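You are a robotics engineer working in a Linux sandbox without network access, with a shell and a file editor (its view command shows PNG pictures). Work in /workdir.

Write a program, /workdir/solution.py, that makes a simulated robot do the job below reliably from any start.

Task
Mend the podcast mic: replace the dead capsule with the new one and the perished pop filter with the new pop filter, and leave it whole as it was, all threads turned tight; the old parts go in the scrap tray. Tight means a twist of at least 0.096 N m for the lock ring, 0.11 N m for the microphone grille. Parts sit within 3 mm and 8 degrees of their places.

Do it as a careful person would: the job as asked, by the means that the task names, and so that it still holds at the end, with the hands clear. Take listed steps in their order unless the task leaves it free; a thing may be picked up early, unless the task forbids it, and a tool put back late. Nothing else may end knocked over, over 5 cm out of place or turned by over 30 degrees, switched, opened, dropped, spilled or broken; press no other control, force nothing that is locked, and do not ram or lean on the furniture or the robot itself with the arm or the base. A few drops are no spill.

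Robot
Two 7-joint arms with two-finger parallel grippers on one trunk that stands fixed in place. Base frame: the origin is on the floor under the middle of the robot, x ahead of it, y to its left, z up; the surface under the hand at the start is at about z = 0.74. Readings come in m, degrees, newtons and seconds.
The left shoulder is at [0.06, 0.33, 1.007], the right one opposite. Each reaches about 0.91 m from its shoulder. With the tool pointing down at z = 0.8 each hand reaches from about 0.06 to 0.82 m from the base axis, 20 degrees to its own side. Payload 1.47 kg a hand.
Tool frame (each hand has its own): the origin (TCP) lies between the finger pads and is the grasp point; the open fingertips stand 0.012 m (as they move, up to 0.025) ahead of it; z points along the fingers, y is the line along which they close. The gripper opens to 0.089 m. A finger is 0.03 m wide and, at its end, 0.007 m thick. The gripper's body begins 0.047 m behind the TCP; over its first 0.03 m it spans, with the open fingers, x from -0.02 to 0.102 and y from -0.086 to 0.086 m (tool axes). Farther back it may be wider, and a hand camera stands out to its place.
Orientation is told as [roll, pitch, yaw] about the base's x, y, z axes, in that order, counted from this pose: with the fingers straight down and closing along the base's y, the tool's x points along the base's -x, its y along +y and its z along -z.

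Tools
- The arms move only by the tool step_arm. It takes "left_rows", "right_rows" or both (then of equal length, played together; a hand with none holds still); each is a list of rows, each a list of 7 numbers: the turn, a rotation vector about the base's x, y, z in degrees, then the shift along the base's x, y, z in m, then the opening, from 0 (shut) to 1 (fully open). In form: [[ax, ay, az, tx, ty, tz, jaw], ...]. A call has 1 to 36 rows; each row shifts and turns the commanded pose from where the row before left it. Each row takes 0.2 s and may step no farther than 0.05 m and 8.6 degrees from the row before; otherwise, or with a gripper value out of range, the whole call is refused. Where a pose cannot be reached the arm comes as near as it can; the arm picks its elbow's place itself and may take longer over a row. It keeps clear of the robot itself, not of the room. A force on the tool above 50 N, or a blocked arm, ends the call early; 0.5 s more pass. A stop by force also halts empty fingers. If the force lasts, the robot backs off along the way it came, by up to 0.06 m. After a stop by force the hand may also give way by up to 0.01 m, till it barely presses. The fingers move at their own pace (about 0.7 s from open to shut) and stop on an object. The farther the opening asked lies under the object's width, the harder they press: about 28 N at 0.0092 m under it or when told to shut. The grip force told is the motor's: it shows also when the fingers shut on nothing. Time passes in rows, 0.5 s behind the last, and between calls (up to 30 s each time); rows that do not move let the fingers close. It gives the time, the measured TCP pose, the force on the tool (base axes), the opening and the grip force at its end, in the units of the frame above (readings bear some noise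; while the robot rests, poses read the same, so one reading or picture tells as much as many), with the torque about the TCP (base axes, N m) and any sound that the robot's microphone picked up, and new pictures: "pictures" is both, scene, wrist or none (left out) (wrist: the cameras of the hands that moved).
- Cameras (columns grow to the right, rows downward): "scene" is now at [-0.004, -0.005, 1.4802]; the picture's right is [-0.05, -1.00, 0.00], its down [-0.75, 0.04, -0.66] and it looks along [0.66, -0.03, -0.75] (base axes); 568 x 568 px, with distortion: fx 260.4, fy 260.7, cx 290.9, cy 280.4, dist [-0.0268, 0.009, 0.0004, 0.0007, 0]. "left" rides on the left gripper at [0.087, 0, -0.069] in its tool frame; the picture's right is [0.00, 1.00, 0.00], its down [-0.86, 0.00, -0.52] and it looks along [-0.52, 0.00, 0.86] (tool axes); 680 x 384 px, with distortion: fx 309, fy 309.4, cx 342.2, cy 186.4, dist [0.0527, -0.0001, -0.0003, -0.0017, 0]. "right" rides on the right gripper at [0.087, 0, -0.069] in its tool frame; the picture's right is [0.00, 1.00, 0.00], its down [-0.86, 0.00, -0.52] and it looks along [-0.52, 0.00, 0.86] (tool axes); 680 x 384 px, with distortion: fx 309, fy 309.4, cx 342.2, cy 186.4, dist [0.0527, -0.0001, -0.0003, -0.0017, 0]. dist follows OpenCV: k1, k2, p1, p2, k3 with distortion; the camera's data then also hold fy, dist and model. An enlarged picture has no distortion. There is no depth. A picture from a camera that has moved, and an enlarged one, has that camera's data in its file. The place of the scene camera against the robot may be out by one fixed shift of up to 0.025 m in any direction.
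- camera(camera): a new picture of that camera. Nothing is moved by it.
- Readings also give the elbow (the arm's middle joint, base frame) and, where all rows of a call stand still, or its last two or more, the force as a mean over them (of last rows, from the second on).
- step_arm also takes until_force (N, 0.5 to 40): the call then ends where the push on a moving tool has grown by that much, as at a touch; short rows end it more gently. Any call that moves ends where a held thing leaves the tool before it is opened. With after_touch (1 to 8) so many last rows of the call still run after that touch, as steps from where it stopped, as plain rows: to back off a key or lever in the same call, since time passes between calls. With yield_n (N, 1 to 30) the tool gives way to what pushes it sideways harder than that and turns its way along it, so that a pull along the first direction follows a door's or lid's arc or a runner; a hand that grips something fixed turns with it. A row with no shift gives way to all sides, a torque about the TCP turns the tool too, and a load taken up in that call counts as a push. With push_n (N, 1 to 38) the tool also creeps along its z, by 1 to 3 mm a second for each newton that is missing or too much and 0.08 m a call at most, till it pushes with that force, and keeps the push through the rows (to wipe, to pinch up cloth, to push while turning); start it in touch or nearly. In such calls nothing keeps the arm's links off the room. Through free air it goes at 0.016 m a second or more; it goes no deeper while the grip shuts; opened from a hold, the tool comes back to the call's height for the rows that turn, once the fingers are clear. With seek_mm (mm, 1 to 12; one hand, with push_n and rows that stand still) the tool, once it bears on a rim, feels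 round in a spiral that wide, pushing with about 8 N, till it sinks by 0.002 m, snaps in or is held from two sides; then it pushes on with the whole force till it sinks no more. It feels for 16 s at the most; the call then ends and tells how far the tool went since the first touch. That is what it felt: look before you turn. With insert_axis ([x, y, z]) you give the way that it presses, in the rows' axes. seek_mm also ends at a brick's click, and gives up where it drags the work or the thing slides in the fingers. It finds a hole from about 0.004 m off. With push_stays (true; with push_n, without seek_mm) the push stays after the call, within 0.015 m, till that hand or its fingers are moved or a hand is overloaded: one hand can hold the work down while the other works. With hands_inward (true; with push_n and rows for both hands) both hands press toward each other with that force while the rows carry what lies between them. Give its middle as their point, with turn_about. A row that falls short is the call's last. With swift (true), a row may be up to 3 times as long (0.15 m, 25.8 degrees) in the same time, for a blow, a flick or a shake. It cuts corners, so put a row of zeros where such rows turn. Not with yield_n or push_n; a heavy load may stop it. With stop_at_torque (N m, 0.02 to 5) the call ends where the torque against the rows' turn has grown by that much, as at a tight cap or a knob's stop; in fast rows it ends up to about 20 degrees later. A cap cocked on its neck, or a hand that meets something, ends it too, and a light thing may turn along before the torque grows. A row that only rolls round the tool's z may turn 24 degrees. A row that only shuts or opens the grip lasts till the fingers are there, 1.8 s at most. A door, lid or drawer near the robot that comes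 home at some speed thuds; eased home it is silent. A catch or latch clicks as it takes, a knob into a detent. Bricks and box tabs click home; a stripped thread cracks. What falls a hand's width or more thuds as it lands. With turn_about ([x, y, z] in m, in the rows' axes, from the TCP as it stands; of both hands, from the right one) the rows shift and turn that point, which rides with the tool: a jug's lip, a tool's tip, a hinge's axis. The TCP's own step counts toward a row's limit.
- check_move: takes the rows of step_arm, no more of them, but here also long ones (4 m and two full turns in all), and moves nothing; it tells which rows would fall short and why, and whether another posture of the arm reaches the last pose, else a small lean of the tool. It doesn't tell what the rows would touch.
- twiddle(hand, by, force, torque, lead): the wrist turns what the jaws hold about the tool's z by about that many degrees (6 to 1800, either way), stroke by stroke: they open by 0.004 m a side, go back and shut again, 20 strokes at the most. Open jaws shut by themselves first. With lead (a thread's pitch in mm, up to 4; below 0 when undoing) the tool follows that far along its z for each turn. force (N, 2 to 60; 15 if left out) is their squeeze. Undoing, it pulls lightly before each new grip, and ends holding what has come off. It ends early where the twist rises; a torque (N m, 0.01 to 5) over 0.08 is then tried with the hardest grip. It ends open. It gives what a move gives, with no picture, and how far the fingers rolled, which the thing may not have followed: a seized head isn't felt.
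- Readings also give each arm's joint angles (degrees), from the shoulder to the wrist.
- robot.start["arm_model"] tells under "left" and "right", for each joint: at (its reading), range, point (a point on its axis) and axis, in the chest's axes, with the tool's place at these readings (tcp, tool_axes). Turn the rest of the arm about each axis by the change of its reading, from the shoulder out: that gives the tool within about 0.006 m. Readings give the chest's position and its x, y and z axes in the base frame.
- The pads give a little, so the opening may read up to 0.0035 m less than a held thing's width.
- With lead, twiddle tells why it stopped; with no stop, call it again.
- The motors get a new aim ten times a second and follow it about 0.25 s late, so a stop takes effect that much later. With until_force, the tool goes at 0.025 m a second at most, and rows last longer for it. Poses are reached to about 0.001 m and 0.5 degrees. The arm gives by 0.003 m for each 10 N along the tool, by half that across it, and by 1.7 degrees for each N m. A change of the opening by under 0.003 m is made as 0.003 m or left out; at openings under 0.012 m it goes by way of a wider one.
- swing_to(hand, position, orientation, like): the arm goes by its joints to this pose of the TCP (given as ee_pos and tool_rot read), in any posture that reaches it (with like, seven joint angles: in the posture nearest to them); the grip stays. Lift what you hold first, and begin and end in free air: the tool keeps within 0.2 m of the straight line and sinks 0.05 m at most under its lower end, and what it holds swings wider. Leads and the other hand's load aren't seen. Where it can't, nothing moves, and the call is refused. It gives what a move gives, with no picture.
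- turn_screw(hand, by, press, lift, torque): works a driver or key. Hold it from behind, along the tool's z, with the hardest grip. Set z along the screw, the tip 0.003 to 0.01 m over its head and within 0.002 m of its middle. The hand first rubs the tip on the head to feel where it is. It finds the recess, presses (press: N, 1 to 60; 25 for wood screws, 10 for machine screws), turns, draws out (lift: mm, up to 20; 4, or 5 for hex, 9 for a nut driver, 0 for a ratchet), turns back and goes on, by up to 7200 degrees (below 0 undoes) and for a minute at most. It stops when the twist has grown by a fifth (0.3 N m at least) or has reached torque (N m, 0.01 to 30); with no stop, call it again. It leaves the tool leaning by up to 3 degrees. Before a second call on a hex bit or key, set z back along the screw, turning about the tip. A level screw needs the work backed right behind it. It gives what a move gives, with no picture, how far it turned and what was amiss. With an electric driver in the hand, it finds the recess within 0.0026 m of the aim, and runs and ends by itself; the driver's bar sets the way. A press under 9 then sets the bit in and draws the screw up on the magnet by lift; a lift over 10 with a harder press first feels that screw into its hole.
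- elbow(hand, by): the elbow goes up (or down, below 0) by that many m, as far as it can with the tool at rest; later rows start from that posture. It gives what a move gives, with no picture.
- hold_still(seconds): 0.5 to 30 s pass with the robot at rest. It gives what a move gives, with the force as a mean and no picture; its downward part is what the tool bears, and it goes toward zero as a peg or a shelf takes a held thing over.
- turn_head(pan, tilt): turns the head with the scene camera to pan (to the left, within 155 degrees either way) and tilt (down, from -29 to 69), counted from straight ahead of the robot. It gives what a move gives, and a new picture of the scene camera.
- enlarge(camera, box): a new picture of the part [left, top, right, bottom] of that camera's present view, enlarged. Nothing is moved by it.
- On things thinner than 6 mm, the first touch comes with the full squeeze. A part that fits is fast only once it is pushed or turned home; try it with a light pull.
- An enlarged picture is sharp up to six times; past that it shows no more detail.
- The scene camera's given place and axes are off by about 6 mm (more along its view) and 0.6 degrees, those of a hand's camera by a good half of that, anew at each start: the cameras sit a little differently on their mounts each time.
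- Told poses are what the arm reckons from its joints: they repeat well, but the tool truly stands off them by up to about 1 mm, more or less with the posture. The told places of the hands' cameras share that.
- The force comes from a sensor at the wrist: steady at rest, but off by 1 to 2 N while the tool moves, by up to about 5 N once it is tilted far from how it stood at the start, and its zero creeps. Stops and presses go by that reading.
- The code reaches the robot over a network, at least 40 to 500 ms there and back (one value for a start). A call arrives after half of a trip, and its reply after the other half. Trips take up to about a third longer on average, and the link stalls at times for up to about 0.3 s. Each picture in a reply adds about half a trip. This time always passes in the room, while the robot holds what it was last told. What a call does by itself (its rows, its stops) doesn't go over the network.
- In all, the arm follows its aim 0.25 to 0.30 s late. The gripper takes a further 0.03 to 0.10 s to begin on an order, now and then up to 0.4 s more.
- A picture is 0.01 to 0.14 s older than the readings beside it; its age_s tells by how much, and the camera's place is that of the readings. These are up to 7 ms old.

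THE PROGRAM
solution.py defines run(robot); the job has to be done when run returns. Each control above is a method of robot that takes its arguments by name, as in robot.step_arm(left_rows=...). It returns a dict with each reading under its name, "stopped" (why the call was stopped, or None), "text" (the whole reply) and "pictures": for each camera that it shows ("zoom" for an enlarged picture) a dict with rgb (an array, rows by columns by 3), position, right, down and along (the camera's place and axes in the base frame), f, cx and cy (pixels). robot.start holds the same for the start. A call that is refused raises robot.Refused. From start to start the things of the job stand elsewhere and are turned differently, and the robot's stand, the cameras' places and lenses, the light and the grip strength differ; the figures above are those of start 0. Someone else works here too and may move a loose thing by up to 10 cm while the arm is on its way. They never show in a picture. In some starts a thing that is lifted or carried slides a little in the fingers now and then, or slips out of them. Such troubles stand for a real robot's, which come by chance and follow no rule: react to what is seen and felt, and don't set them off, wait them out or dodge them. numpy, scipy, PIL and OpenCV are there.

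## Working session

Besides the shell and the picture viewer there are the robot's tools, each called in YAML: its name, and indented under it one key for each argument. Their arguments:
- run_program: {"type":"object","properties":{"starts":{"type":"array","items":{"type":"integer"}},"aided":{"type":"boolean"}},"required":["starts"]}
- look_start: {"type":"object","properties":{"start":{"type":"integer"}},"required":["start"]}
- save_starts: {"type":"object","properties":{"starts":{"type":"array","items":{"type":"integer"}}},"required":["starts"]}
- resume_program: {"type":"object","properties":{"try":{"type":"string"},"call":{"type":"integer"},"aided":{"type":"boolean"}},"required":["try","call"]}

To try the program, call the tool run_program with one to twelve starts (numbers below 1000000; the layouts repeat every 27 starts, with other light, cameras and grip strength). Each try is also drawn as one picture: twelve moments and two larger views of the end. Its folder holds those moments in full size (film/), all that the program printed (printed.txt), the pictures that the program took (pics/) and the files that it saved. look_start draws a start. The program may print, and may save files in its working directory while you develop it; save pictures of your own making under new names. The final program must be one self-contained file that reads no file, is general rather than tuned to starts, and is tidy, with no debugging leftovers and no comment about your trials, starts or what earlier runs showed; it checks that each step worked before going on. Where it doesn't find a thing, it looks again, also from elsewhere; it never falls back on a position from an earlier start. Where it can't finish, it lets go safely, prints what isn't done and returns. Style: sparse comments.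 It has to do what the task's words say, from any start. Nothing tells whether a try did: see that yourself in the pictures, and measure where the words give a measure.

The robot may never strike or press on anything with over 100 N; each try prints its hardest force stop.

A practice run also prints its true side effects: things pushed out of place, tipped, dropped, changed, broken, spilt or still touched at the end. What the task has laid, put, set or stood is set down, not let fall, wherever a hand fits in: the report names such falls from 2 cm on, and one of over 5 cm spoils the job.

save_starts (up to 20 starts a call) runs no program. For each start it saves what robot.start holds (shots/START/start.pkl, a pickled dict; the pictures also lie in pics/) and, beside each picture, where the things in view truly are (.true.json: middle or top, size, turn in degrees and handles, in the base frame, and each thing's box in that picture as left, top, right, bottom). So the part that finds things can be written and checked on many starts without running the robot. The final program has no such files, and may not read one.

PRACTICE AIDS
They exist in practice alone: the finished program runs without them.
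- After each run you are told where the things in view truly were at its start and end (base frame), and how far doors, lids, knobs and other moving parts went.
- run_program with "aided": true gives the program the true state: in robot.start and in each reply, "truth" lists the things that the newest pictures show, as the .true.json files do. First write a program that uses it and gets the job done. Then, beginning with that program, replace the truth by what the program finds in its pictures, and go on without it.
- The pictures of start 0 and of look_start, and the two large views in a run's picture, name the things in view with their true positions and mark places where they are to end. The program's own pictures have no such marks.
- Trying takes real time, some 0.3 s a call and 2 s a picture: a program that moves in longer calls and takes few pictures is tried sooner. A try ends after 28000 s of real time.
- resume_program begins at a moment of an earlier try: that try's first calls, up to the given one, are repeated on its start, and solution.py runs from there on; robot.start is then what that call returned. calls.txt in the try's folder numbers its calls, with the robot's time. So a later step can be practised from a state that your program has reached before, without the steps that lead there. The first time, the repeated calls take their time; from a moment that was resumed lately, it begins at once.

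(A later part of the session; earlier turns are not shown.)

```bash
cd /workdir/dev; cat p4_job.py
```

```text
TIPPING_LEANS = {"upright": (0.0, 10.0, 20.0), "lying": (AHEAD,), "flipped": (BACK,)}


class Job:
    def __init__(self, robot):
        self.left, self.right = self.hands = [Hand(robot, side) for side in SHOULDER]
        self.parts = parts()
        (self.foam, self.grille, self.old_filter, self.cap, self.lock, self.damper,
         self.old_capsule, self.new_capsule, self.new_filter) = self.parts
        self.stack = list(self.parts[6::-1])
        self.mic = self.tray = self.worker = None
        self.felt = np.zeros(2)  # how far from where it is seen the mic's axis is found by touch
        self.free = np.zeros(GRID.shape[:2], bool)
        self.heading_for, self.failures, self.setbacks = None, [], 0

    # What stands where

    def on_mic(self, part):
        return Body(part.shape, at(self.mic, part.seat))

    def mic_bodies(self, but=None):
        frame = [Body(shape, at(self.mic, z)) for shape, z in FRAME]
        return frame + [self.on_mic(part) for part in self.stack if part is not but]

    def bodies(self, but=None):
        return self.mic_bodies(but) + [part.body for part in self.parts if part.body and part is not but]

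    def in_view(self, hand, but=None):
        return self.bodies(but) + ([hand.carried] if hand.load not in (None, but) else [])

    def note_table(self, hand, view):
        """Bring the map of the bare mat and the tray's place up to date."""
        hiding = self.in_view(hand)
        colours = view.sample(grid_at(TABLE), hiding) - hand.mat
        self.free = np.where(np.isnan(colours[..., 0]) | is_shade(colours), self.free, is_mat(colours))
        tray = tray_in(view, hand.mat, hiding)
        if tray and (self.tray is None or tray.outdates(self.tray)):
            self.tray = tray

    def room(self):
        """How far the mat is bare round each place, leaving out what only looks like it elsewhere."""
        room = ndimage.distance_transform_edt(self.free) * GRID_STEP
        patches, _ = ndimage.label(room > 0.01)
        return room * (patches > 0) * np.isin(patches, patches[away_from(self.mic) < 0.11])

    def from_edge(self, xy):
        """How far inside the outline of the mat."""
        sides = ConvexHull(np.vstack([GRID[self.room() > 0], self.mic + 0.06 * LEVEL[:, :2], self.mic])).equations
        return -(xy @ sides[:, :2].T + sides[:, 2]).max(-1)

    def may_hold_part(self, xy):
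        """Whether the place is in the tray or on the mat, and not out at its back where the leaflet stands."""
        out_back = xy[0] > self.mic[0] + 0.2 and all(hand.spare_reach(at(xy, 0.78)) < 0 for hand in self.hands)
        return self.inside_tray(xy) > 0 or self.from_edge(xy) > -0.015 and not out_back

    def look_round(self, hand, ahead):
        hand.opening, views = FULL_OPENING, []
        if hand.aim[2] < 0.99:
            hand.go(hand.within_reach(at(hand.aim, 1.0)))
        if abs(hand.yaw) > 80:
            hand.go(yaw=0)
        for y in (0.14, 0.38):
            hand.go([ahead, hand.sign * y, 1.03], yaw=0, lean=0, settle=1)
            views.append(hand.look())
        hand.mat, hand.resting = mat_colour(views), True
        return [(view, hand.mat) for view in views]

    def survey(self):
        """Find the mic by its windshield and stand, then the tray, the bare mat and the new parts."""
        for ahead in (0.40, 0.48, 0.32):
            seen = self.look_round(self.left, ahead) + self.look_round(self.right, ahead)
            stands = [view.locate(Body(STAND, at(xy, TABLE)), LEVEL, 0.06, count=4)
                      for view, mat in seen for score, xy in spots(view, mat, self.foam, 0.875)[:2] if score > 0.25]
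            stand, quality = max(stands, key=lambda fit: fit[1], default=(None, 0))
            if quality > 0.25:
                break
        else:
            raise Trouble("the mic is not in view")
        self.mic = stand.foot[:2]
        hiding = self.mic_bodies() + [self.on_mic(self.foam).shifted(0.015 * heading(a)) for a in range(0, 360, 90)]
        trays = [tray_in(view, mat, hiding) for view, mat in seen]
        self.tray = min(filter(None, trays), key=lambda tray: tray.doubt, default=None)
        self.free = np.any([is_mat(view.sample(grid_at(TABLE), hiding) - mat) for view, mat in seen], 0)
        for part in (self.new_capsule, self.new_filter):
            self.spot(self.right, part)

    def calibrate(self, hand):
        """Seen from three sides, the mic gives its own place and how the camera sits on the hand."""
        views, hand.correction = [], np.zeros(5)
        for turn in (0, 90, 180):
            self.travel(hand, hand.within_reach(at(self.mic, 0.955)), hand.yaw_at(self.mic, turn))
            views.append(hand.zoom(at(self.mic, 0.80), 0.1))
        feet = [view.locate(self.on_mic(self.foam), np.eye(3), 0.02, count=2)[0].foot for view in views]
        ways = np.vstack([np.hstack([LEVEL.T, -view.tool]) for view in views])
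        rough = np.linalg.lstsq(ways, np.concatenate(feet - UP * self.foam.seat), rcond=None)[0]
        bodies = [Body(STAND, at(rough, TABLE)), Body(FOAM, at(rough, self.foam.seat))]
        hand.correction, (stand, foam) = calibrate(views, bodies, np.r_[rough[2:], 0, 0])
        self.mic = stand.foot[:2]
        for view in views:
            view.correct(hand.correction)
            found, quality = view.fit(stand, LEVEL, others=self.mic_bodies()[1:])
            if quality < 0.55 or max(norm(self.mic - body.foot[:2]) for body in (found, foam)) > 0.002:
                raise Trouble("the mic is not where it was seen")

    def get_ready(self):
        self.survey()
        spare = {hand: hand.spare_reach(at(self.mic, 0.95)) for hand in self.hands}
        self.worker = self.right if spare[self.right] > min(0.04, spare[self.left]) else self.left
        for hand in sorted(self.hands, key=lambda hand: hand is self.worker):
            self.calibrate(hand)

    # Getting about

    def safe_height(self, hand):
        return max(body.foot[2] + body.shape.height for body in self.mic_bodies()) + 0.012 + hand.hang

    def travel(self, hand, goal, yaw, lean=0.0):
        """Go up, over the mic and down to the goal, the other hand being out of the way."""
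        for other in self.hands:
            if other is not hand:
                self.rest(other)
        self.heading_for = goal[:2], yaw
        self.fly(hand, goal, yaw, lean)

    def fly(self, hand, goal, yaw, lean=0.0):
        hand.resting = False
        if norm((goal - hand.aim)[:2]) > 0.02 or abs(yaw - hand.yaw) > 10 or lean != hand.lean:
            z = self.safe_height(hand) + 0.025 * (max(abs(lean), abs(hand.lean)) >= AHEAD)
            if hand.aim[2] < z - 0.003:
                hand.go(hand.within_reach(at(hand.aim, z), hand.yaw, hand.lean))
            if abs(hand.lean) >= AHEAD:
                hand.go(hand.within_reach(hand.aim), lean=0.0)
            if abs(yaw - hand.yaw) > 80 and not hand.lean and norm(goal - hand.aim) > 0.003:
                hand.go(yaw=yaw + np.clip(hand.azimuth(hand.aim) - hand.azimuth(goal), -60, 60))
            hand.raise_elbow()
            if abs(lean) >= AHEAD:
                hand.go(hand.within_reach(hand.within_reach(at(goal, z)), yaw, lean), yaw=yaw, lean=0.0)
            if goal[2] < z - 0.003:
                hand.go(hand.within_reach(at(goal, z), yaw, lean), yaw=yaw, lean=lean)
        if goal[2] < hand.low - 0.003:
            hand.go(hand.within_reach(at(goal, min(hand.low, hand.aim[2])), yaw, lean), yaw=yaw, lean=lean)
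            hand.go(goal, settle=1, until_force=6)
        else:
            hand.go(goal, yaw=yaw, lean=lean, settle=1)

    def rest(self, hand):
        if not hand.resting:
            self.fly(hand, np.array([0.40, hand.sign * 0.38, 1.03]), hand.sign * 15)
            hand.resting = True

    def go_over_mic(self):
        """Bring the working hand over the mic, and see exactly where that stands now."""
        hand = self.worker
        for _ in range(4):
            self.travel(hand, at(self.mic, max(0.925, self.safe_height(hand))), hand.yaw_at(self.mic))
            stand, *others = self.in_view(hand)
            found, quality = hand.zoom(stand.middle, 0.085).locate(stand, LEVEL, 0.006, others, count=1)
            if quality < 0.6:
                found, quality = hand.look().locate(stand, LEVEL, 0.11, count=6)
                self.mic = found.foot[:2] if quality > 0.2 else self.mic
                continue
            shift = found.foot[:2] - self.mic
            self.mic = self.mic + shift * (1 if norm(shift) > 0.0006 else 0.4)
            if norm(shift) < 0.004:
                return
        raise Trouble("the mic is not in view")

    def best_way(self, hand, part, ways):
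        """Of these ways, the easiest that keeps the hand clear of all else; or None."""
        others, rated = self.bodies(part)[bool(part.body and part.body.on_stand):], []
        for way in ways:
            turn = abs(way.yaw - hand.azimuth(way.tcp))
            wrist_straight = way.lean == BACK and abs(turn - 180) < 45
            if wrist_straight or hand.spare_reach(way.tcp + 0.05 * UP, way.yaw, way.lean) < -0.003:
                continue
            points = way.tcp + gripper_points(way.opening) @ tool_axes(way.yaw, way.lean).T
            room = min(body.distance(points) for body in others)
            room = min(room, np.maximum(abs(self.inside_tray(points[:, :2])) - 0.006, points[:, 2] - TRAY_RIM).min())
            if room > 0.002:
                off_mat = np.sum(~self.free[cells(points[points[:, 2] < BOARD + 0.015])])
                failures = sum(norm(xy - way.tcp[:2]) < 0.025 and abs(wrapped(2 * (yaw - way.yaw))) < 80
                               for xy, yaw in self.failures)
                effort = 2e-5 * abs(turn - 25) + 3e-4 * abs(way.lean) + 0.3 * abs(way.aside)
                rated.append((min(room, 0.01) - 0.004 * min(off_mat, 3) - 0.02 * failures - effort, way))
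        return max(rated, key=lambda way: way[0])[1] if rated else None

    def way_in(self, hand, part, body, leans, anyhow=False):
        """How the hand best gets at a part that rests there."""
        yaws = [hand.yaw_at(body.middle, turn) for turn in range(-10, 310, 20)]
        if 10 < body.tilt < 170:
            turns = range(0, 360, 90) if anyhow else [0]
            yaws = [hand.nearest_yaw(bearing(-body.axis) + turn, body.middle) for turn in turns]
        ways = []
        for yaw, lean, aside in product(yaws, leans, (0, -0.007, 0.007) if anyhow else [0]):
            opening = part.shape.height + 0.016 if part.surplus(body, yaw) else part.wide
            ways.append(Way(part.grip(body, yaw, lean, aside), yaw, lean, opening, aside))
        return self.best_way(hand, part, ways)

    def plan_pick(self, hand, part):
        """Which hand takes a part that this hand needs, and how; or None."""
        body = part.body
        takers = sorted(self.hands, key=lambda taker: -taker.spare_reach(body.middle))
        manners = (TIPPING_LEANS[body.posture], False), ((0.0,), True), ((10.0, 20.0, -30.0, -45.0), True)
        plans = [(((0.0,), False), hand)] * (body.posture == "upright") + list(product(manners, takers))
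        for manner, taker in plans:
            way = self.way_in(taker, part, body, *manner)
            if way:
                return taker, way
        return None

    def way_down(self, hand, cost, level):
        """The cheapest cell at which the hand can put its part down, and the way to do that."""
        part, leans = hand.load, [hand.setting_lean]
        if level == TRAY_FLOOR:
            leans += [8.0, 15.0]  # to reach farther; so little tilted, a part rights itself
        for tried in range(70):
            cell = np.unravel_index(cost.argmin(), cost.shape)
            if np.isinf(cost[cell]):
                break
            ways = []
            for yaw, lean in product([hand.yaw_at(GRID[cell], turn) for turn in range(-10, 310, 20)], leans):
                axes = tool_axes(yaw, lean)
                held = Body(part.shape, axes @ hand.held.foot, axes @ hand.held.axis)
                rests = at_rest(part.shape, GRID[cell], level, held.axis)
                if rests.posture == "upright" or self.way_in(hand, part, rests, TIPPING_LEANS[rests.posture]):
                    tcp = at(GRID[cell] - held.middle[:2], level - held.bottom)
                    ways.append(Way(tcp, yaw, lean, hand.release + 0.004))
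            way = self.best_way(hand, part, ways)
            if way:
                return cell, way
            cost = np.where(away_from(GRID[cell]) < min(0.02, 0.005 + tried / 1000), np.inf, cost)
        raise Trouble(f"there is no room for the {part.name}")

    def parking_costs(self, part, hands):
        """How poorly each place on the mat suits a part that these hands are to reach."""
        room, distance = self.room(), away_from(self.mic)
        fits = (room > part.shape.radius + 0.015) & (distance > 0.105)
        spare = {hand: hand.spare_reach(grid_at(0.85)) for hand in self.hands}
        may_be_tall = ~self.free & (GRID[..., 0] > self.mic[0] + 0.09)
        headroom = ndimage.distance_transform_edt(~may_be_tall, (GRID_STEP, 2 * GRID_STEP))
        cost = distance + 6 * np.maximum(0, 0.1 - headroom)
        cost += 2.5 * np.maximum(0, 0.15 - self.from_edge(GRID)) + 2 * np.maximum(0, 0.06 - np.maximum(*spare.values()))
        cost += 6 * np.maximum(0, 0.14 - distance) + 3 * np.maximum(0, part.shape.radius + 0.045 - room)
        for other in self.parts:
            if other.body and other is not part:
                apart = away_from(other.body.middle) - other.shape.radius - part.shape.radius
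                fits &= apart > 0.02
                cost += 5 * np.maximum(0, (0.1 if other.upset else 0.05) - apart)
        for xy, _ in self.failures:
            cost += 0.1 * (away_from(xy) < 0.03)
        for hand in hands:
            fits &= spare[hand] > 0.01
        return np.where(fits, cost, np.inf)

    def tray_costs(self):
        """How poorly each place suits as one in the tray, beside what is in it already."""
        tray, room = self.tray, self.inside_tray(GRID)
        cost = np.min([away_from(tray.middle + end * tray.long_side) for end in (-0.024, 0.024)], 0)
        cost += 3 * np.maximum(0, 0.045 - room) + 5 * np.maximum(0, 0.005 - self.left.spare_reach(grid_at(0.84)))
        for other in (self.old_capsule, self.old_filter):
            if other.body:
                apart = away_from(other.body.middle)
                cost += 8 * np.maximum(0, 0.042 - apart)
                room = np.minimum(room, apart - 0.01)
        return np.where(room > 0.025, cost, np.inf)

    def inside_tray(self, xy):
        return self.tray.inside(xy) if self.tray else np.full(xy.shape[:-1], -np.inf)

    # Parts on the table

    def looks_like(self, hand, view, part, body):
        colours = view.colours_of(body, self.in_view(hand, part))
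        if len(colours) < 6:
            return False
        meshed = np.percentile(colours[:, 3], 90) > 0.16
        return (meshed or part is not self.grille) and same_hue(np.median(colours, 0), hand.mat, part.colour)
< truncated lines 279-426 >
...d.lower(z - (0.004 if part.soft else 0.008), 3)
        if hand.position[2] > z + 0.012:
            raise Trouble(f"something is in the way of the {part.name}")
        part.body, release = at_rest(part.shape, hand.carried.middle, level, hand.carried.axis), hand.release
        part.upset, hand.load = bool(lean) or part.body.posture != "upright", None
        hand.jaws(release)
        hand.go(hand.aim + 0.05 * UP, settle=1)
        if lean:
            self.fly(hand, hand.within_reach(at(part.body.middle, hand.low)), yaw)
        if not self.sight(hand, part, 0.012 if part.upset else 0.006):
            self.find(hand, part)

    def park(self, hand, takers):
        part = hand.load
        self.set_down(hand, lambda: self.parking_costs(part, [hand, *takers]), TABLE)

    def fetch(self, hand, part):
        """Get a part into this hand; one that is tipped or hard to get at is first stood in a better place."""
        for _ in range(9):
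            if hand.load is part:
                return
            if part.body is None:
                self.find(hand, part)
            plan = self.plan_pick(hand, part)
            if plan:
                taker, way = plan
                plain = taker is hand and part.body.tilt < 1 and not (way.lean or way.aside)
                self.pick(taker, part, way)
                if taker.load and not plain:
                    self.park(taker, [hand])
            elif not self.make_way(part):
                break
        part.body = None
        raise Trouble(f"the {part.name} is out of reach")

    def make_way(self, part):
        """Move the nearest other part away from this one; tells whether there was one to move."""
        part.upset = True
        apart = {other: other.body.distance(part.body.skin()) for other in self.parts
                 if other.body and other is not part and self.inside_tray(other.body.middle[:2]) < 0}
        for other in sorted(apart, key=apart.get):
            plan = self.plan_pick(self.worker, other) if apart[other] < 0.07 else None
            if plan:
                taker, way = plan
                self.pick(taker, other, way)
                if taker.load:
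                    self.park(taker, [self.worker])
                return True
        return False

    def scrap(self, part):
        if self.tray is None:
            self.rest(self.left)
            self.note_table(self.left, self.left.look())
        if self.tray is None:
            raise Trouble("the scrap tray is not in view")
        if part.body and self.inside_tray(part.body.middle[:2]) > 0.012:
            return
        self.fetch(self.left, part)
        self.set_down(self.left, self.tray_costs, TRAY_FLOOR)
        if self.inside_tray(part.body.middle[:2]) < 0.012:
            raise Trouble(f"the {part.name} is not in the tray")

    # Work on the mic

    def seen_on_mic(self, part, askew=False):
        """How far above its seat the part sits on the mic, or None if it is not there."""
        hand, body = self.worker, self.on_mic(part)
        view = hand.zoom(body.middle, max(0.035, 0.7 * part.shape.height))
        others, across = self.in_view(hand, part), hand.axes[:, 1]
        if askew:
            found, _ = view.locate(body.shifted(0.007 * UP), [UP], 0.012, others, also=LEVEL, tilts=LEVEL)
            found, quality = view.fit(found, np.eye(3), LEVEL, others)
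        else:
            found, quality = view.locate(body.shifted(0.003 * UP), [UP], 0.008, others, also=[across])
        least, aside = (0.65, 0.005) if askew else (0.5, 0.003)
        if quality < least or norm(found.foot[:2] - self.mic) > aside or not self.looks_like(hand, view, part, found):
            return None
        return found.foot[2] - part.seat

    def is_on_mic(self, part):
        """Look for a soft part at its place there; feel for a rigid one, which also rights it if it is cocked."""
        hand = self.worker
        self.stack += [part] * (part not in self.stack)
        hand.opening = part.wide
        self.go_over_mic()
        if part.soft:
            there = self.seen_on_mic(part, askew=True) is not None
        else:
            there = hand.lower(part.seat + part.hold, 6, self.mic)
            if not there:
                hand.jaws(part.squeeze)
                there = abs(hand.gap - part.width) < 0.004
                hand.jaws(part.wide)
            hand.go(at(self.mic, self.safe_height(hand)), step=0.015)
        if there:
            part.body = None
        else:
            self.stack.remove(part)
        return there

    def trace(self, part):
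        """Account for a part that has gone missing: it may be on the mic, or anywhere on the table."""
        in_doubt = self.setbacks > 1
        if part.body or any(hand.load is part for hand in self.hands):
            return
        if part in self.stack:
            if part.soft or not in_doubt:
                return
            part.upset = True
        over_mic = part.near is not None and norm(part.near - self.mic) < 0.04
        if (over_mic or in_doubt) and self.is_on_mic(part):
            return
        try:
            self.find(self.worker, part)
        except Trouble:
            if not (over_mic and part.soft):
                raise
            self.stack.append(part)

    def stroke_ends(self):
        return sorted(self.worker.yaw_at(self.mic, turn) for turn in (0, 305))

    def regrip(self, part, yaw):
        hand = self.worker
        hand.jaws(part.width + 0.011)
        hand.go(at(self.mic, hand.aim[2]), yaw=yaw)
        self.close_on(hand, part)

    def twist(self, part, degrees, **options):
        hand = self.worker
        return hand.move(at(self.mic, hand.aim[2] + part.pitch * degrees / 360), yaw=hand.yaw + degrees, **options)

    def comes_free(self):
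        hand = self.worker
        return not hand.move(hand.aim + 0.006 * UP, step=0.003, until_force=5)

    def unscrew(self, part):
        """A part that rests on the very start of its thread turns back only after it has been turned in a little."""
        hand, (first, last) = self.worker, self.stroke_ends()
        may_be_loose = part.upset or self.setbacks > 0
        for stroke in range(7):
            self.regrip(part, first + 25 * may_be_loose)
            if may_be_loose:
                if stroke == 0 and self.comes_free():
                    return
                self.twist(part, -25, roll=8, stop_at_torque=0.2)
            self.twist(part, last - hand.yaw)
            if (stroke >= 3 or may_be_loose) and self.comes_free():
                return
        raise Trouble(f"the {part.name} does not come off its thread")

    def screw(self, part):
        """Run the thread down in strokes; where it resists, tighten by feel."""
        hand, (last, first), turned = self.worker, self.stroke_ends(), 0.0
        self.regrip(part, first)
        idle = hand.read("moment")[2]
        while turned < 1900:
            if hand.yaw - last < 10:
                self.regrip(part, first)
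            before, fast = hand.yaw, turned < 950
            degrees = min(hand.yaw - last, 960 - turned if fast else 240)
            resists = self.twist(part, -degrees, roll=23.5 if fast else 8, stop_at_torque=0.25 if fast else 0.13)
            turned += before - hand.yaw
            if resists and hand.yaw - last < 35:
                self.regrip(part, hand.yaw + 60)
            for _ in range(12 if resists else 0):
                hand.move(yaw=hand.yaw - 3, settle=1)
                turned += 3
                if hand.read("moment")[2] - idle > 0.24:
                    return
        raise Trouble(f"the {part.name} does not get tight")

    def loosen_filter(self):
        """It takes a hard squeeze to pull its rim free, but only a light grip leaves the cap inside it behind."""
        hand = self.worker
        idle, seated = hand.read("ft_force")[2], hand.position[2]
        hand.jaws(0.02, settle=3)
        for _ in range(4):
            hand.move(hand.aim + 0.002 * UP, step=0.001, settle=1)
            if hand.position[2] > seated + 0.0015 and idle - hand.read("ft_force")[2] < 3:
                break
        hand.restart()

    def pull_off(self, part):
        hand = self.worker
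        hand.opening = part.wide
        self.go_over_mic()
        if hand.lower(part.seat + part.hold, 6, self.mic):
            raise Trouble(f"something is in the way of the {part.name}")
        if part is self.old_filter:
            self.loosen_filter()
        if part.pitch:
            self.unscrew(part)
        else:
            self.close_on(hand, part)
        if hand.gap < part.width - 0.0045:
            raise Trouble(f"the fingers lost their hold on the {part.name}")
        gripped = hand.position
        self.stack.remove(part)
        hand.take(part, Body(part.shape, gripped - part.hold * UP))
        guard = {} if part.soft else {"until_force": 8}
        if hand.move(at(self.mic, self.safe_height(hand) - 0.01), step=0.005, **guard):
            hand.move(gripped, step=0.003)
            self.stack.append(part)
            hand.load = None
            raise Trouble(f"the {part.name} is stuck")
        hand.go(at(self.mic, self.safe_height(hand) + 0.005), settle=1)
        if self.inspect(hand) and hand.barely_holds:
            self.insert(part)
            part.upset = True
            raise Trouble(f"the {part.name} has slid to the fingertips")

    def take_off(self, part):
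        hand, scrap = self.worker, part in (self.old_filter, self.old_capsule)
        self.trace(part)
        if part in self.stack:
            self.pull_off(part)
        if hand.load and scrap and hand is self.left:
            self.scrap(part)
        elif hand.load:
            self.park(hand, self.hands if scrap else [])

    def strip(self, part):
        """Take a part off; if that keeps failing, the one before it may be on the mic after all."""
        before = self.parts[self.parts.index(part) - 1]
        if self.setbacks > 1 and part is not self.foam and part in self.stack and self.is_on_mic(before):
            self.take_off(before)
        self.take_off(part)

    def insert(self, part):
        """Lower the part in the hand onto its seat, or onto the start of its thread."""
        hand = self.worker
        goal = at(self.mic + self.felt, part.seat + 2.9 * part.pitch) + hand.position - hand.carried.foot
        hand.go(at(goal, hand.aim[2]))
        for side in (180, 60, -60, 0):
            hand.lower(goal[2] - 0.002, 3 if part is self.new_filter else 6, step=0.002)
            caught = hand.position[2]
            if caught - goal[2] < (0.008 if part is self.foam else 0.0015):
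                self.stack.append(part)
                hand.load = None
                return
            if part.soft:
                hand.move(at(hand.aim, caught + 0.003))
                hand.move(at(goal + 0.0012 * heading(side), hand.aim[2]))
                continue
            hand.play([hand.row()] * 2, push_n=5, seek_mm=2.5)
            hand.restart()
            if hand.position[2] > caught - 0.0015:
                hand.move(at(goal, caught + 0.0015))
            else:
                self.felt = self.felt + (hand.position - goal)[:2] / 2
        raise Trouble(f"the {part.name} does not go onto the mic")

    def press_home(self, part):
        hand = self.worker
        hand.jaws(0.0)
        hand.lower(part.seat + part.shape.height + fingertip(0) - 0.001, 6, self.mic)
        hand.go(at(self.mic, self.safe_height(hand) + 0.01))
        hand.jaws(part.wide, settle=1)

    def put_on(self, part):
        hand = self.worker
        self.trace(part)
        if part in self.stack:
            self.take_off(part)
        self.fetch(hand, part)
        self.go_over_mic()
        if not self.inspect(hand):
            raise Trouble(f"the {part.name} has shifted in the fingers")
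        self.insert(part)
        if part.pitch:
            self.screw(part)
        hand.jaws(part.wide)
        hand.go(at(self.mic, self.safe_height(hand) + 0.01), settle=1)
        high = self.seen_on_mic(part)
        if part is self.foam and high is not None and high > 0.0012:
            self.press_home(part)
            high = self.seen_on_mic(part)
        play = 0.0015 if part is self.damper else 0.0  # a shift within its play looks like one in height
        if high is None or abs(high) > 0.003 + play:
            raise Trouble(f"the {part.name} does not sit right")

    # The whole job

    def recover(self):
        """Get both hands empty and clear after a step that went wrong."""
        for hand in self.hands:
            if hand.resting or self.worker is None:
                continue
            hand.restart()
            try:
                if hand.load:
                    self.inspect(hand)
                    hand.go(hand.within_reach(at(hand.aim, self.safe_height(hand)), hand.yaw, hand.lean), step=0.01)
                    self.park(hand, self.hands)
            except Trouble as trouble:
                print(f"Trouble: {trouble}")
            if not hand.load:
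                hand.jaws(min(FULL_OPENING, hand.gap + 0.012))
                hand.move(hand.within_reach(at(hand.aim, self.safe_height(hand)), hand.yaw, hand.lean), step=0.015)

    def attempt(self, step, *arguments):
        self.setbacks = 0
        while True:
            try:
                return step(*arguments)
            except Trouble as trouble:
                print(f"Trouble: {trouble}")
                self.failures += [self.heading_for] if self.heading_for else []
                self.setbacks += 1
                self.recover()
                if self.setbacks == 8:
                    raise

    def finish(self):
        """Leave both hands empty and clear of the work."""
        for hand in self.hands:
            try:
                if hand.load:
                    z, hand.load = TABLE + hand.hang - 0.005, None
                    hand.lower(z, 4)
                    hand.jaws(min(FULL_OPENING, hand.gap + 0.012))
                self.rest(hand)
            except Trouble as trouble:
                print(f"Trouble: {trouble}")

    def steps(self):
        off = self.parts[:7]
        on = self.new_capsule, self.damper, self.lock, self.cap, self.new_filter, self.grille, self.foam
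        return ([("find the mic", self.get_ready)]
                + [(f"take off the {part.name}", self.strip, part) for part in off]
                + [(f"fit the {part.name}", self.put_on, part) for part in on]
                + [(f"scrap the {part.name}", self.scrap, part) for part in (self.old_capsule, self.old_filter)])


def run(robot):
    job = Job(robot)
    steps = job.steps()
    try:
        while steps:
            job.attempt(*steps[0][1:])
            steps.pop(0)
        print("The mic is mended.")
    except Trouble:
        print("Not done: " + "; ".join(step[0] for step in steps))
    job.finish()
```

```bash
cd /workdir/dev; sed -n 279,428p p4_job.py
```

```text
    def sight(self, hand, part, reach=0.012, known=True, between_fingers=False):
        """Look closely where a part is thought to rest; tells whether it does, and notes exactly how."""
        def fits(body, quality):
            lenient = part is self.grille or body.tilt > 5 and (part.soft or between_fingers)
            return quality > (0.45 if lenient else 0.6) and norm(body.middle[:2] - self.mic) > 0.025

        view = hand.zoom(part.body.middle, max(part.shape.radius, part.shape.height / 2) + reach + 0.008)
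        others = self.in_view(hand, part)
        found = view.locate(part.body, LEVEL, reach, others, tilts=part.body.swivel)
        body, quality = on_its_level(view, hand.mat, *found, others)
        least_evidence, least_inside = (3, 0.7) if known else (3.7, 0.95)
        as_left = known and quality > 0.75 and norm(body.middle - part.body.middle) < 0.004
        if not between_fingers and (part.upset or self.setbacks or not as_left):
            body, quality = on_its_level(view, hand.mat, *view.recognise(part.body, reach, others), others)
            if (part.upset or self.setbacks) and 0.3 < quality < 0.75:
                better = [fit for fit in view.propped(part.body, reach, others) if fit[1] > max(0.65, quality + 0.1)]
                body, quality = max(better, key=lambda fit: view.evidence(fit[0], others), default=(body, quality))
            known = False
        if not known and view.evidence(body, others) + np.clip(10 * (quality - 0.55), 0, 0.7) > least_evidence:
            inside = view.inside(view.project(body.skin())).mean()
            known = inside > least_inside and self.looks_like(hand, view, part, body)
        if not (known and fits(body, quality)):
            return False
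        part.body, part.upset = body, part.upset or body.tilt > 5
        return True

    def spot(self, hand, part):
        """Look for a part from where the hand is; tells whether it was found."""
        part.body = None
        view = hand.look()
        self.note_table(hand, view)
        hiding = self.in_view(hand)[part.upset:]  # a part that fell may lie on the stand, the first of these
        found = spots(view, hand.mat, part, TABLE + part.shape.height / 2, hiding)
        found = [spot for spot in found if self.may_hold_part(spot[1])]
        if part.near is not None:
            found.sort(key=lambda spot: norm(spot[1] - part.near) - spot[0])
        for _, xy in found[:4]:
            part.body = Body(part.shape, at(xy, TABLE))
            ray = part.body.middle - view.eye
            raised = part.body.shifted(ray * (STAND_TOP - TABLE) / ray[2])
            if norm(raised.foot[:2] - self.mic) < STAND.radius:
                part.body = raised
            if self.sight(hand, part, 0.015, known=False):
                return True
        part.body = None
        return False

    def find(self, hand, part):
        """Search for a part that is not where it was last seen: from here, then from all over the table."""
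        if part.body:
            part.near = part.body.middle[:2]
            if self.spot(hand, part):
                return
        lookouts = [self.mic + offset for offset in ((-0.08, -0.25), (-0.12, 0), (-0.08, 0.25), (0.03, -0.12))]
        for lookout in [part.near] * (part.near is not None) + lookouts:
            hand = self.left if lookout[1] > 0.1 else self.right if lookout[1] < -0.1 else hand
            self.travel(hand, hand.within_reach(at(lookout, 1.0)), hand.yaw_at(lookout))
            if self.spot(hand, part):
                return
        raise Trouble(f"the {part.name} is not in view")

    def close_on(self, hand, part, surplus=0.0):
        width, squeeze = part.width + surplus, part.squeeze + surplus
        hand.jaws(squeeze, settle=2 * part.soft)
        for _ in range(4):
            if not part.soft or -0.0008 < hand.gap - squeeze < 0.0013:
                break
            hand.jaws(squeeze + 0.007)  # the jaws can overshoot, and a soft part has to stay round
            hand.jaws(squeeze, settle=2)
        widest = 2 * part.shape.radius if part.body and part.body.posture != "upright" and not surplus else width
        if not width - 0.0045 < hand.gap < widest + 0.004:
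            raise Trouble(f"the fingers did not get hold of the {part.name}")

    def pick(self, hand, part, way):
        """Take a part from the table, unless it turns out to rest elsewhere."""
        yaw, lean = way.yaw, way.lean
        hand.opening, expected = way.opening, part.body
        self.travel(hand, way.tcp + 0.05 * UP, yaw, lean)
        if not self.sight(hand, part):
            self.find(hand, part)
        if norm(part.body.middle - expected.middle) > 0.012 or part.body.axis @ expected.axis < 0.985:
            return
        off_flange = 0.005 * UP * (self.setbacks > 1 and part.shape is CAPSULE and part.body.tilt < 1)
        tcp = part.grip(part.body, yaw, lean, way.aside) + off_flange
        if norm(tcp + 0.05 * UP - hand.aim) > 0.0025:
            self.travel(hand, tcp + 0.05 * UP, yaw, lean)
        blocked = hand.lower(tcp[2], 5, tcp) and hand.position[2] > tcp[2] + 0.003
        if blocked or not self.sight(hand, part, 0.004, between_fingers=True):
            raise Trouble(f"the fingers are not round the {part.name}")
        tcp = part.grip(part.body, yaw, lean, way.aside) + off_flange
        if norm((tcp - hand.position)[:2]) > 0.0012:
            hand.go(tcp)
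        self.close_on(hand, part, part.surplus(part.body, yaw))
        across = hand.axes[:, 1]
        stood, part.body = part.body, None
        hand.take(part, stood.shifted(across * ((hand.position - stood.middle) @ across)))
        hand.go(hand.aim + 0.03 * UP, step=0.007, settle=1)
        if self.inspect(hand) and hand.barely_holds:
            hand.lower(stood.bottom + hand.position[2] - hand.carried.bottom - 0.003, 3)
            part.body, hand.load = stood, None
            raise Trouble(f"the {part.name} has slid to the fingertips")

    def inspect(self, hand):
        """See that the hand still has its part, and how far that has slid down; tells whether it hangs true."""
        if hand.carried.tilt > 3:
            return False
        part = hand.load
        reach = 0.007 + part.shape.height / (6 if part.soft else 3)
        expected = hand.carried.shifted(-reach / 2 * UP)
        view = hand.zoom(expected.middle, part.shape.height / 2 + 0.03)
        body, quality = view.locate(expected, [UP], reach, tilts=[hand.axes[:, 1]])
        if part.soft and not self.looks_like(hand, view, part, body):
            quality = 0
        if part.soft and quality < 0.75 and hand.read("gripper_force") < 0.35:
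            hand.jaws(part.squeeze - 0.004, settle=2)  # if it is there, it pushes back
            if hand.read("gripper_force") < 0.5:
                hand.lose()
            return False
        if quality < 0.4:
            return False
        hand.last_held = hand.position
        slid = body.middle[2] - hand.carried.middle[2]
        if abs(slid) > 0.0012:
            hand.take(part, hand.carried.shifted(slid * UP))
        return body.tilt < {FOAM: 12, FILTER: 8}.get(part.shape, 5)  # a squeezed part looks aslant

    def set_down(self, hand, costs, level):
        """Put the part in the hand on the place of least cost, after a look at it."""
        part, cell, rated = hand.load, None, None
        for _ in range(6):
            cost = costs()
            if cell and cost[cell] < rated + 0.04:
                break
            cell, way = self.way_down(hand, cost, level)
            tcp, yaw, lean = way.tcp, way.yaw, way.lean
            rated, looking = cost[cell], lean * (abs(lean) < AHEAD)
            self.travel(hand, hand.within_reach(at(tcp, self.safe_height(hand)), yaw, looking), yaw, looking)
            self.note_table(hand, hand.look())
        else:
            raise Trouble(f"no place stays free for the {part.name}")
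        self.inspect(hand)
        if lean != hand.lean:
            self.fly(hand, at(tcp, hand.low), yaw, lean)
        else:
            hand.go(at(tcp, hand.low))
        z = level + hand.hang
        hand.lower(z - (0.004 if part.soft else 0.008), 3)
        if hand.position[2] > z + 0.012:
            raise Trouble(f"something is in the way of the {part.name}")
```

```bash
cd /workdir/dev; diff bak8/p4_job.py p4_job.py; cat p3_hand.py
```

```text
289a290
>         least_evidence, least_inside = (3, 0.7) if known else (3.7, 0.95)
297,298c298,300
<         if not known and view.evidence(body, others) + np.clip(10 * (quality - 0.55), 0, 0.7) > 3:
<             known = view.inside(view.project(body.skin())).mean() > 0.7 and self.looks_like(hand, view, part, body)
---
>         if not known and view.evidence(body, others) + np.clip(10 * (quality - 0.55), 0, 0.7) > least_evidence:
>             inside = view.inside(view.project(body.skin())).mean()
>             known = inside > least_inside and self.looks_like(hand, view, part, body)
506a509
>         self.stack += [part] * (part not in self.stack)
510,517c513,525
<             return self.seen_on_mic(part, askew=True) is not None
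<         met = hand.lower(part.seat + part.hold, 6, self.mic)
<         if not met:
<             hand.jaws(part.squeeze)
<             met = hand.gap > part.width - 0.004
<             hand.jaws(part.wide)
<         hand.go(at(self.mic, self.safe_height(hand)), step=0.015)
<         return met
---
>             there = self.seen_on_mic(part, askew=True) is not None
>         else:
>             there = hand.lower(part.seat + part.hold, 6, self.mic)
>             if not there:
>                 hand.jaws(part.squeeze)
>                 there = abs(hand.gap - part.width) < 0.004
>                 hand.jaws(part.wide)
>             hand.go(at(self.mic, self.safe_height(hand)), step=0.015)
>         if there:
>             part.body = None
>         else:
>             self.stack.remove(part)
>         return there
527d534
<             self.stack.remove(part)
530,534c537,538
<         if over_mic or in_doubt:
<             self.stack.append(part)
<             if self.is_on_mic(part):
<                 return
<             self.stack.pop()
---
>         if (over_mic or in_doubt) and self.is_on_mic(part):
>             return
554a559,562
>     def comes_free(self):
>         hand = self.worker
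>         return not hand.move(hand.aim + 0.006 * UP, step=0.003, until_force=5)
> 
555a564
>         """A part that rests on the very start of its thread turns back only after it has been turned in a little."""
557,560c566,574
<         for stroke, degrees in enumerate([20] * part.upset + [last - first] * 7):
<             self.regrip(part, first)
<             self.twist(part, degrees)
<             if (stroke >= 3 or part.upset) and not hand.move(hand.aim + 0.006 * UP, step=0.003, until_force=5):
---
>         may_be_loose = part.upset or self.setbacks > 0
>         for stroke in range(7):
>             self.regrip(part, first + 25 * may_be_loose)
>             if may_be_loose:
>                 if stroke == 0 and self.comes_free():
>                     return
>                 self.twist(part, -25, roll=8, stop_at_torque=0.2)
>             self.twist(part, last - hand.yaw)
>             if (stroke >= 3 or may_be_loose) and self.comes_free():
565c579
<         """Run the thread down in strokes, then tighten by feel."""
---
>         """Run the thread down in strokes; where it resists, tighten by feel."""
568,571c582,583
<         idle, seated = hand.read("moment")[2], False
<         while not seated:
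<             if turned > 1900:
<                 raise Trouble(f"the {part.name} does not take its thread")
---
>         idle = hand.read("moment")[2]
>         while turned < 1900:
576c588
<             seated = self.twist(part, -degrees, roll=23.5 if fast else 8, stop_at_torque=0.25 if fast else 0.13)
---
>             resists = self.twist(part, -degrees, roll=23.5 if fast else 8, stop_at_torque=0.25 if fast else 0.13)
578,584c590,597
<         if hand.yaw - last < 35:
<             self.regrip(part, hand.yaw + 60)
<         for _ in range(12):
<             hand.move(yaw=hand.yaw - 3, settle=1)
<             if hand.read("moment")[2] - idle > 0.24:
<                 return
<         raise Trouble(f"the {part.name} is not tight")
---
>             if resists and hand.yaw - last < 35:
>                 self.regrip(part, hand.yaw + 60)
>             for _ in range(12 if resists else 0):
>                 hand.move(yaw=hand.yaw - 3, settle=1)
>                 turned += 3
>                 if hand.read("moment")[2] - idle > 0.24:
>                     return
>         raise Trouble(f"the {part.name} does not get tight")
608a622,623
>         if hand.gap < part.width - 0.0045:
>             raise Trouble(f"the fingers lost their hold on the {part.name}")
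633a649,655
>     def strip(self, part):
>         """Take a part off; if that keeps failing, the one before it may be on the mic after all."""
>         before = self.parts[self.parts.index(part) - 1]
>         if self.setbacks > 1 and part is not self.foam and part in self.stack and self.is_on_mic(before):
>             self.take_off(before)
>         self.take_off(part)
> 
735c757
<                 + [(f"take off the {part.name}", self.take_off, part) for part in off]
---
>                 + [(f"take off the {part.name}", self.strip, part) for part in off]


@dataclass
class Way:
    """A pose of the hand at a part on the table."""
    tcp: np.ndarray
    yaw: float
    lean: float
    opening: float
    aside: float = 0.0  # how far off the middle of the pads the part is


class Hand:
    """One arm. It keeps track of the commanded pose, from which the rows are counted."""

    def __init__(self, robot, side):
        self.robot, self.side = robot, side
        self.sign = 1 if side == "left" else -1
        self.reply = {**robot.start, **robot.camera(camera=side)}
        self.lens = self.reply["pictures"][side]
        self.mount = ((self.lens["position"] - self.position) @ self.axes,
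                      self.axes.T @ np.column_stack([self.lens[k] for k in ("right", "down", "along")]))
        self.opening = self.gap
        self.correction = np.zeros(5)
        self.mat = None
        self.load = self.held = self.held_gap = self.last_held = None
        self.resting = True
        self.take_bearings()

    def read(self, name):
        return np.array(self.reply[f"{self.side}_{name}"], float)

    @property
    def position(self):
        return self.read("ee_pos")

    @property
    def axes(self):
        roll, pitch, yaw = self.read("tool_rot")
        return tool_axes(yaw, -pitch, roll)

    @property
    def gap(self):
        return float(self.read("finger_gap"))

    def take_bearings(self):
        _, pitch, yaw = self.read("tool_rot")
        self.aim, self.aim_axes, self.readings = self.position, self.axes, 1
        by_wrist = self.yaw_at(self.aim, self.read("joint angles")[6] + 165)
        self.yaw, self.lean = by_wrist + wrapped(yaw - by_wrist), -float(np.round(pitch))

    def azimuth(self, point):
        return bearing(point[:2] - SHOULDER[self.side][:2])

    def yaw_at(self, point, turn=0.0):
        """The yaw that lies `turn` degrees (0 to 310) from the near end of the wrist's range."""
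        return self.azimuth(point) + self.sign * (turn + 15)

    def nearest_yaw(self, yaw, point):
        """The yaw within the wrist's range that points most nearly this way."""
        turn = (self.sign * (yaw - self.yaw_at(point)) + 30) % 360 - 30
        return self.yaw_at(point, np.clip(turn, -15, 315))

    def spare_reach(self, point, yaw=0.0, lean=0.0):
        z = tool_axes(yaw, lean)[:, 2]
        to_flange = point - 0.247 * z - SHOULDER[self.side]
        along = to_flange @ z
        return 0.641 - np.hypot(along, np.sqrt((to_flange**2).sum(-1) - along**2) - 0.076)

    def within_reach(self, point, yaw=0.0, lean=0.0):
        while self.spare_reach(point, yaw, lean) < 0:
            point = point - 0.004 * heading(self.azimuth(point))
        return point

    def take(self, part, body):
        """Note that the fingers hold this part, which is now there."""
        self.load, self.held_gap, self.last_held = part, self.gap, self.position
        self.held = Body(body.shape, (body.foot - self.position) @ self.axes, body.axis @ self.axes)

    def lose(self):
        part, self.load = self.load, None
        part.near, part.upset = self.last_held[:2], True
        raise Trouble(f"the {part.name} slipped out of the fingers")

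    @property
    def carried(self):
        return Body(self.held.shape, self.position + self.axes @ self.held.foot, self.axes @ self.held.axis)

    @property
    def hang(self):
        """How far the fingers and what they hold reach below the TCP."""
        return max(0.025, self.position[2] - self.carried.bottom) if self.load else 0.025

    @property
    def barely_holds(self):
        return fingertip(self.gap) - (self.held.foot[2] - self.held.shape.height) < 0.0045

    @property
    def release(self):
        """The opening that lets go of the held part."""
        return 0.012 + (self.gap if abs(self.held.axis[1]) > 0.7 else 2 * self.load.shape.radius)

    @property
    def setting_lean(self):
        """The lean at which the held part is upright, or else as much nearer to that as it can rest."""
        if abs(self.held.axis[1]) > 0.7:
            return 0.0
        leans = wrapped(bearing(-self.held.axis[[2, 0]]) + np.array([0, 90, -90, 180]))
        lean = next(lean for lean in leans if BACK - 18 < lean < AHEAD + 8)
        return float(np.clip(5 * round(lean / 5), BACK, AHEAD))

    @property
    def low(self):
        """The height of the TCP below which it might meet a part standing on the table."""
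        return TABLE + GRILLE.height + 0.005 + self.hang

    def call(self, control, **arguments):
        try:
            self.reply = {**self.reply, **getattr(self.robot, control)(**arguments)}
        except self.robot.Refused as refusal:
            raise Trouble(f"the robot refused a call: {refusal}") from None
        return self.reply["stopped"]

    def play(self, rows, **options):
        for first in range(0, len(rows), 36):
            part = [[float(v) for v in row] for row in rows[first:first + 36]]
            if self.call("step_arm", **{f"{self.side}_rows": part}, **options):
                break
        return self.reply["stopped"]

    def row(self, turn=(0, 0, 0), shift=(0, 0, 0)):
        return [*turn, *shift, min(1.0, max(0.0, self.opening / FULL_OPENING))]

    def turn_to(self, axes):
        turn = Rotation.from_matrix(axes @ self.aim_axes.T).as_rotvec(degrees=True)
        self.aim_axes = axes
        return turn

    def rows_to(self, point, yaw, lean, step, roll):
        only_roll = abs(lean) + abs(self.lean) < 0.01 and norm(point - self.aim) < 0.003
        angle = np.hypot(yaw - self.yaw, lean - self.lean)
        count = int(max(1, np.ceil(norm(point - self.aim) / step), np.ceil(angle / (roll if only_roll else 8))))
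        rows, origin = [], self.aim
        for share in np.arange(1, count + 1) / count:
            shift = np.round(origin + share * (point - origin) - self.aim, 4)  # rows count in tenths of a mm
            axes = tool_axes(self.yaw + share * (yaw - self.yaw), self.lean + share * (lean - self.lean))
            rows.append(self.row(self.turn_to(axes), shift))
            self.aim = self.aim + shift
        self.yaw, self.lean = yaw, lean
        return rows

    def trim(self):
        """Rows that take out what the orientation has drifted."""
        turn = self.turn_to(tool_axes(self.yaw, self.lean))
        count = int(np.ceil(norm(turn) / 8)) if norm(turn) > 0.005 else 0
        return [self.row(turn / max(count, 1))] * count

    def move(self, point=None, yaw=None, lean=None, step=0.035, roll=23.5, settle=0, **options):
        """Go straight to a pose; tells why it stopped, if it did."""
        pose = [now if new is None else new for new, now in ((point, self.aim), (yaw, self.yaw), (lean, self.lean))]
        for _ in range(6):
            stopped = self.play(self.trim() + self.rows_to(*pose, step, roll) + [self.row()] * settle, **options)
            if stopped or norm(self.position - self.aim) > 0.005:
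                self.restart()
            loosened = "left the tool" in str(stopped)  # a light grip can set this off and yet hold
            if loosened:
                self.last_held = self.position
            if self.load and not self.load.soft and self.gap < min(self.held_gap - 0.003, self.opening + 0.002):
                self.lose()
            if not loosened:
                break
        return stopped

    def restart(self):
        """After a stop the rows count from where the tool is."""
        self.yaw += wrapped(self.read("tool_rot")[2] - self.yaw)
        self.aim, self.aim_axes, self.readings = self.position, self.axes, 0
        if abs(self.lean + self.read("tool_rot")[1]) > 6:
            self.lean = -float(self.read("tool_rot")[1])

    def go(self, goal=None, **how):
        """A move through free air that has to arrive."""
        goal = np.array(self.aim if goal is None else goal, float)
        stopped = self.move(goal, **how)
        if not stopped and norm(self.position - goal) > 0.005:
            stopped = self.move(goal, **how)
        if stopped or norm(self.position - goal) > 0.005:
            raise Trouble(f"the {self.side} hand did not get to {np.round(goal, 3)}")
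        drift = Rotation.from_matrix(self.axes @ self.aim_axes.T).as_rotvec() * [1, 1, 0]
        if norm(self.position - self.aim) > 0.0015 or norm(drift) > 0.009:
            self.readings = 0
        self.readings += 1
        gain = max(0.12, 1 / (self.readings + 0.3))
        self.aim = self.aim + gain * (self.position - self.aim)
        self.aim_axes = Rotation.from_rotvec(gain * drift).as_matrix() @ self.aim_axes

    def raise_elbow(self):
        """Rolling the wrist swings the elbow aside, in the end up to a joint's limit."""
        if abs((self.read("elbow") - SHOULDER[self.side]) @ heading(self.azimuth(self.aim) + 90)) > 0.08:
            self.call("elbow", hand=self.side, by=0.3)
            self.restart()

    def lower(self, z, force, xy=None, step=0.005):
        """Go down to z by feel; tells whether something was touched."""
        return bool(self.move(at(self.aim if xy is None else xy, z), step=step, until_force=force))

    def jaws(self, opening, settle=0):
        self.opening = opening
        return self.play([self.row()] * (1 + settle))

    def view(self, picture):
        return View(self.reply["pictures"][picture], self.position, self.axes, self.gap, self.mount, self.correction)

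    def look(self):
        self.call("camera", camera=self.side)
        return self.view(self.side)

    def zoom(self, point, radius):
        """An enlarged picture of what lies within radius of a point."""
        lens = self.lens
        height, width = lens["rgb"].shape[:2]
        x, y, z = ((point - self.position) @ self.axes - self.mount[0] - self.correction[:3]) @ self.mount[1]
        middle = np.array([lens["cx"], lens["cy"]]) + lens["f"] * np.array([x, y]) / max(z, 0.03)
        half = np.clip(lens["f"] * radius / max(z, 0.03), 32, height / 2) * np.array([width / height, 1])
        middle = np.clip(middle, half, [width, height] - half)
        self.call("enlarge", camera=self.side, box=[int(v) for v in (*(middle - half), *(middle + half))])
        return self.view("zoom")
```

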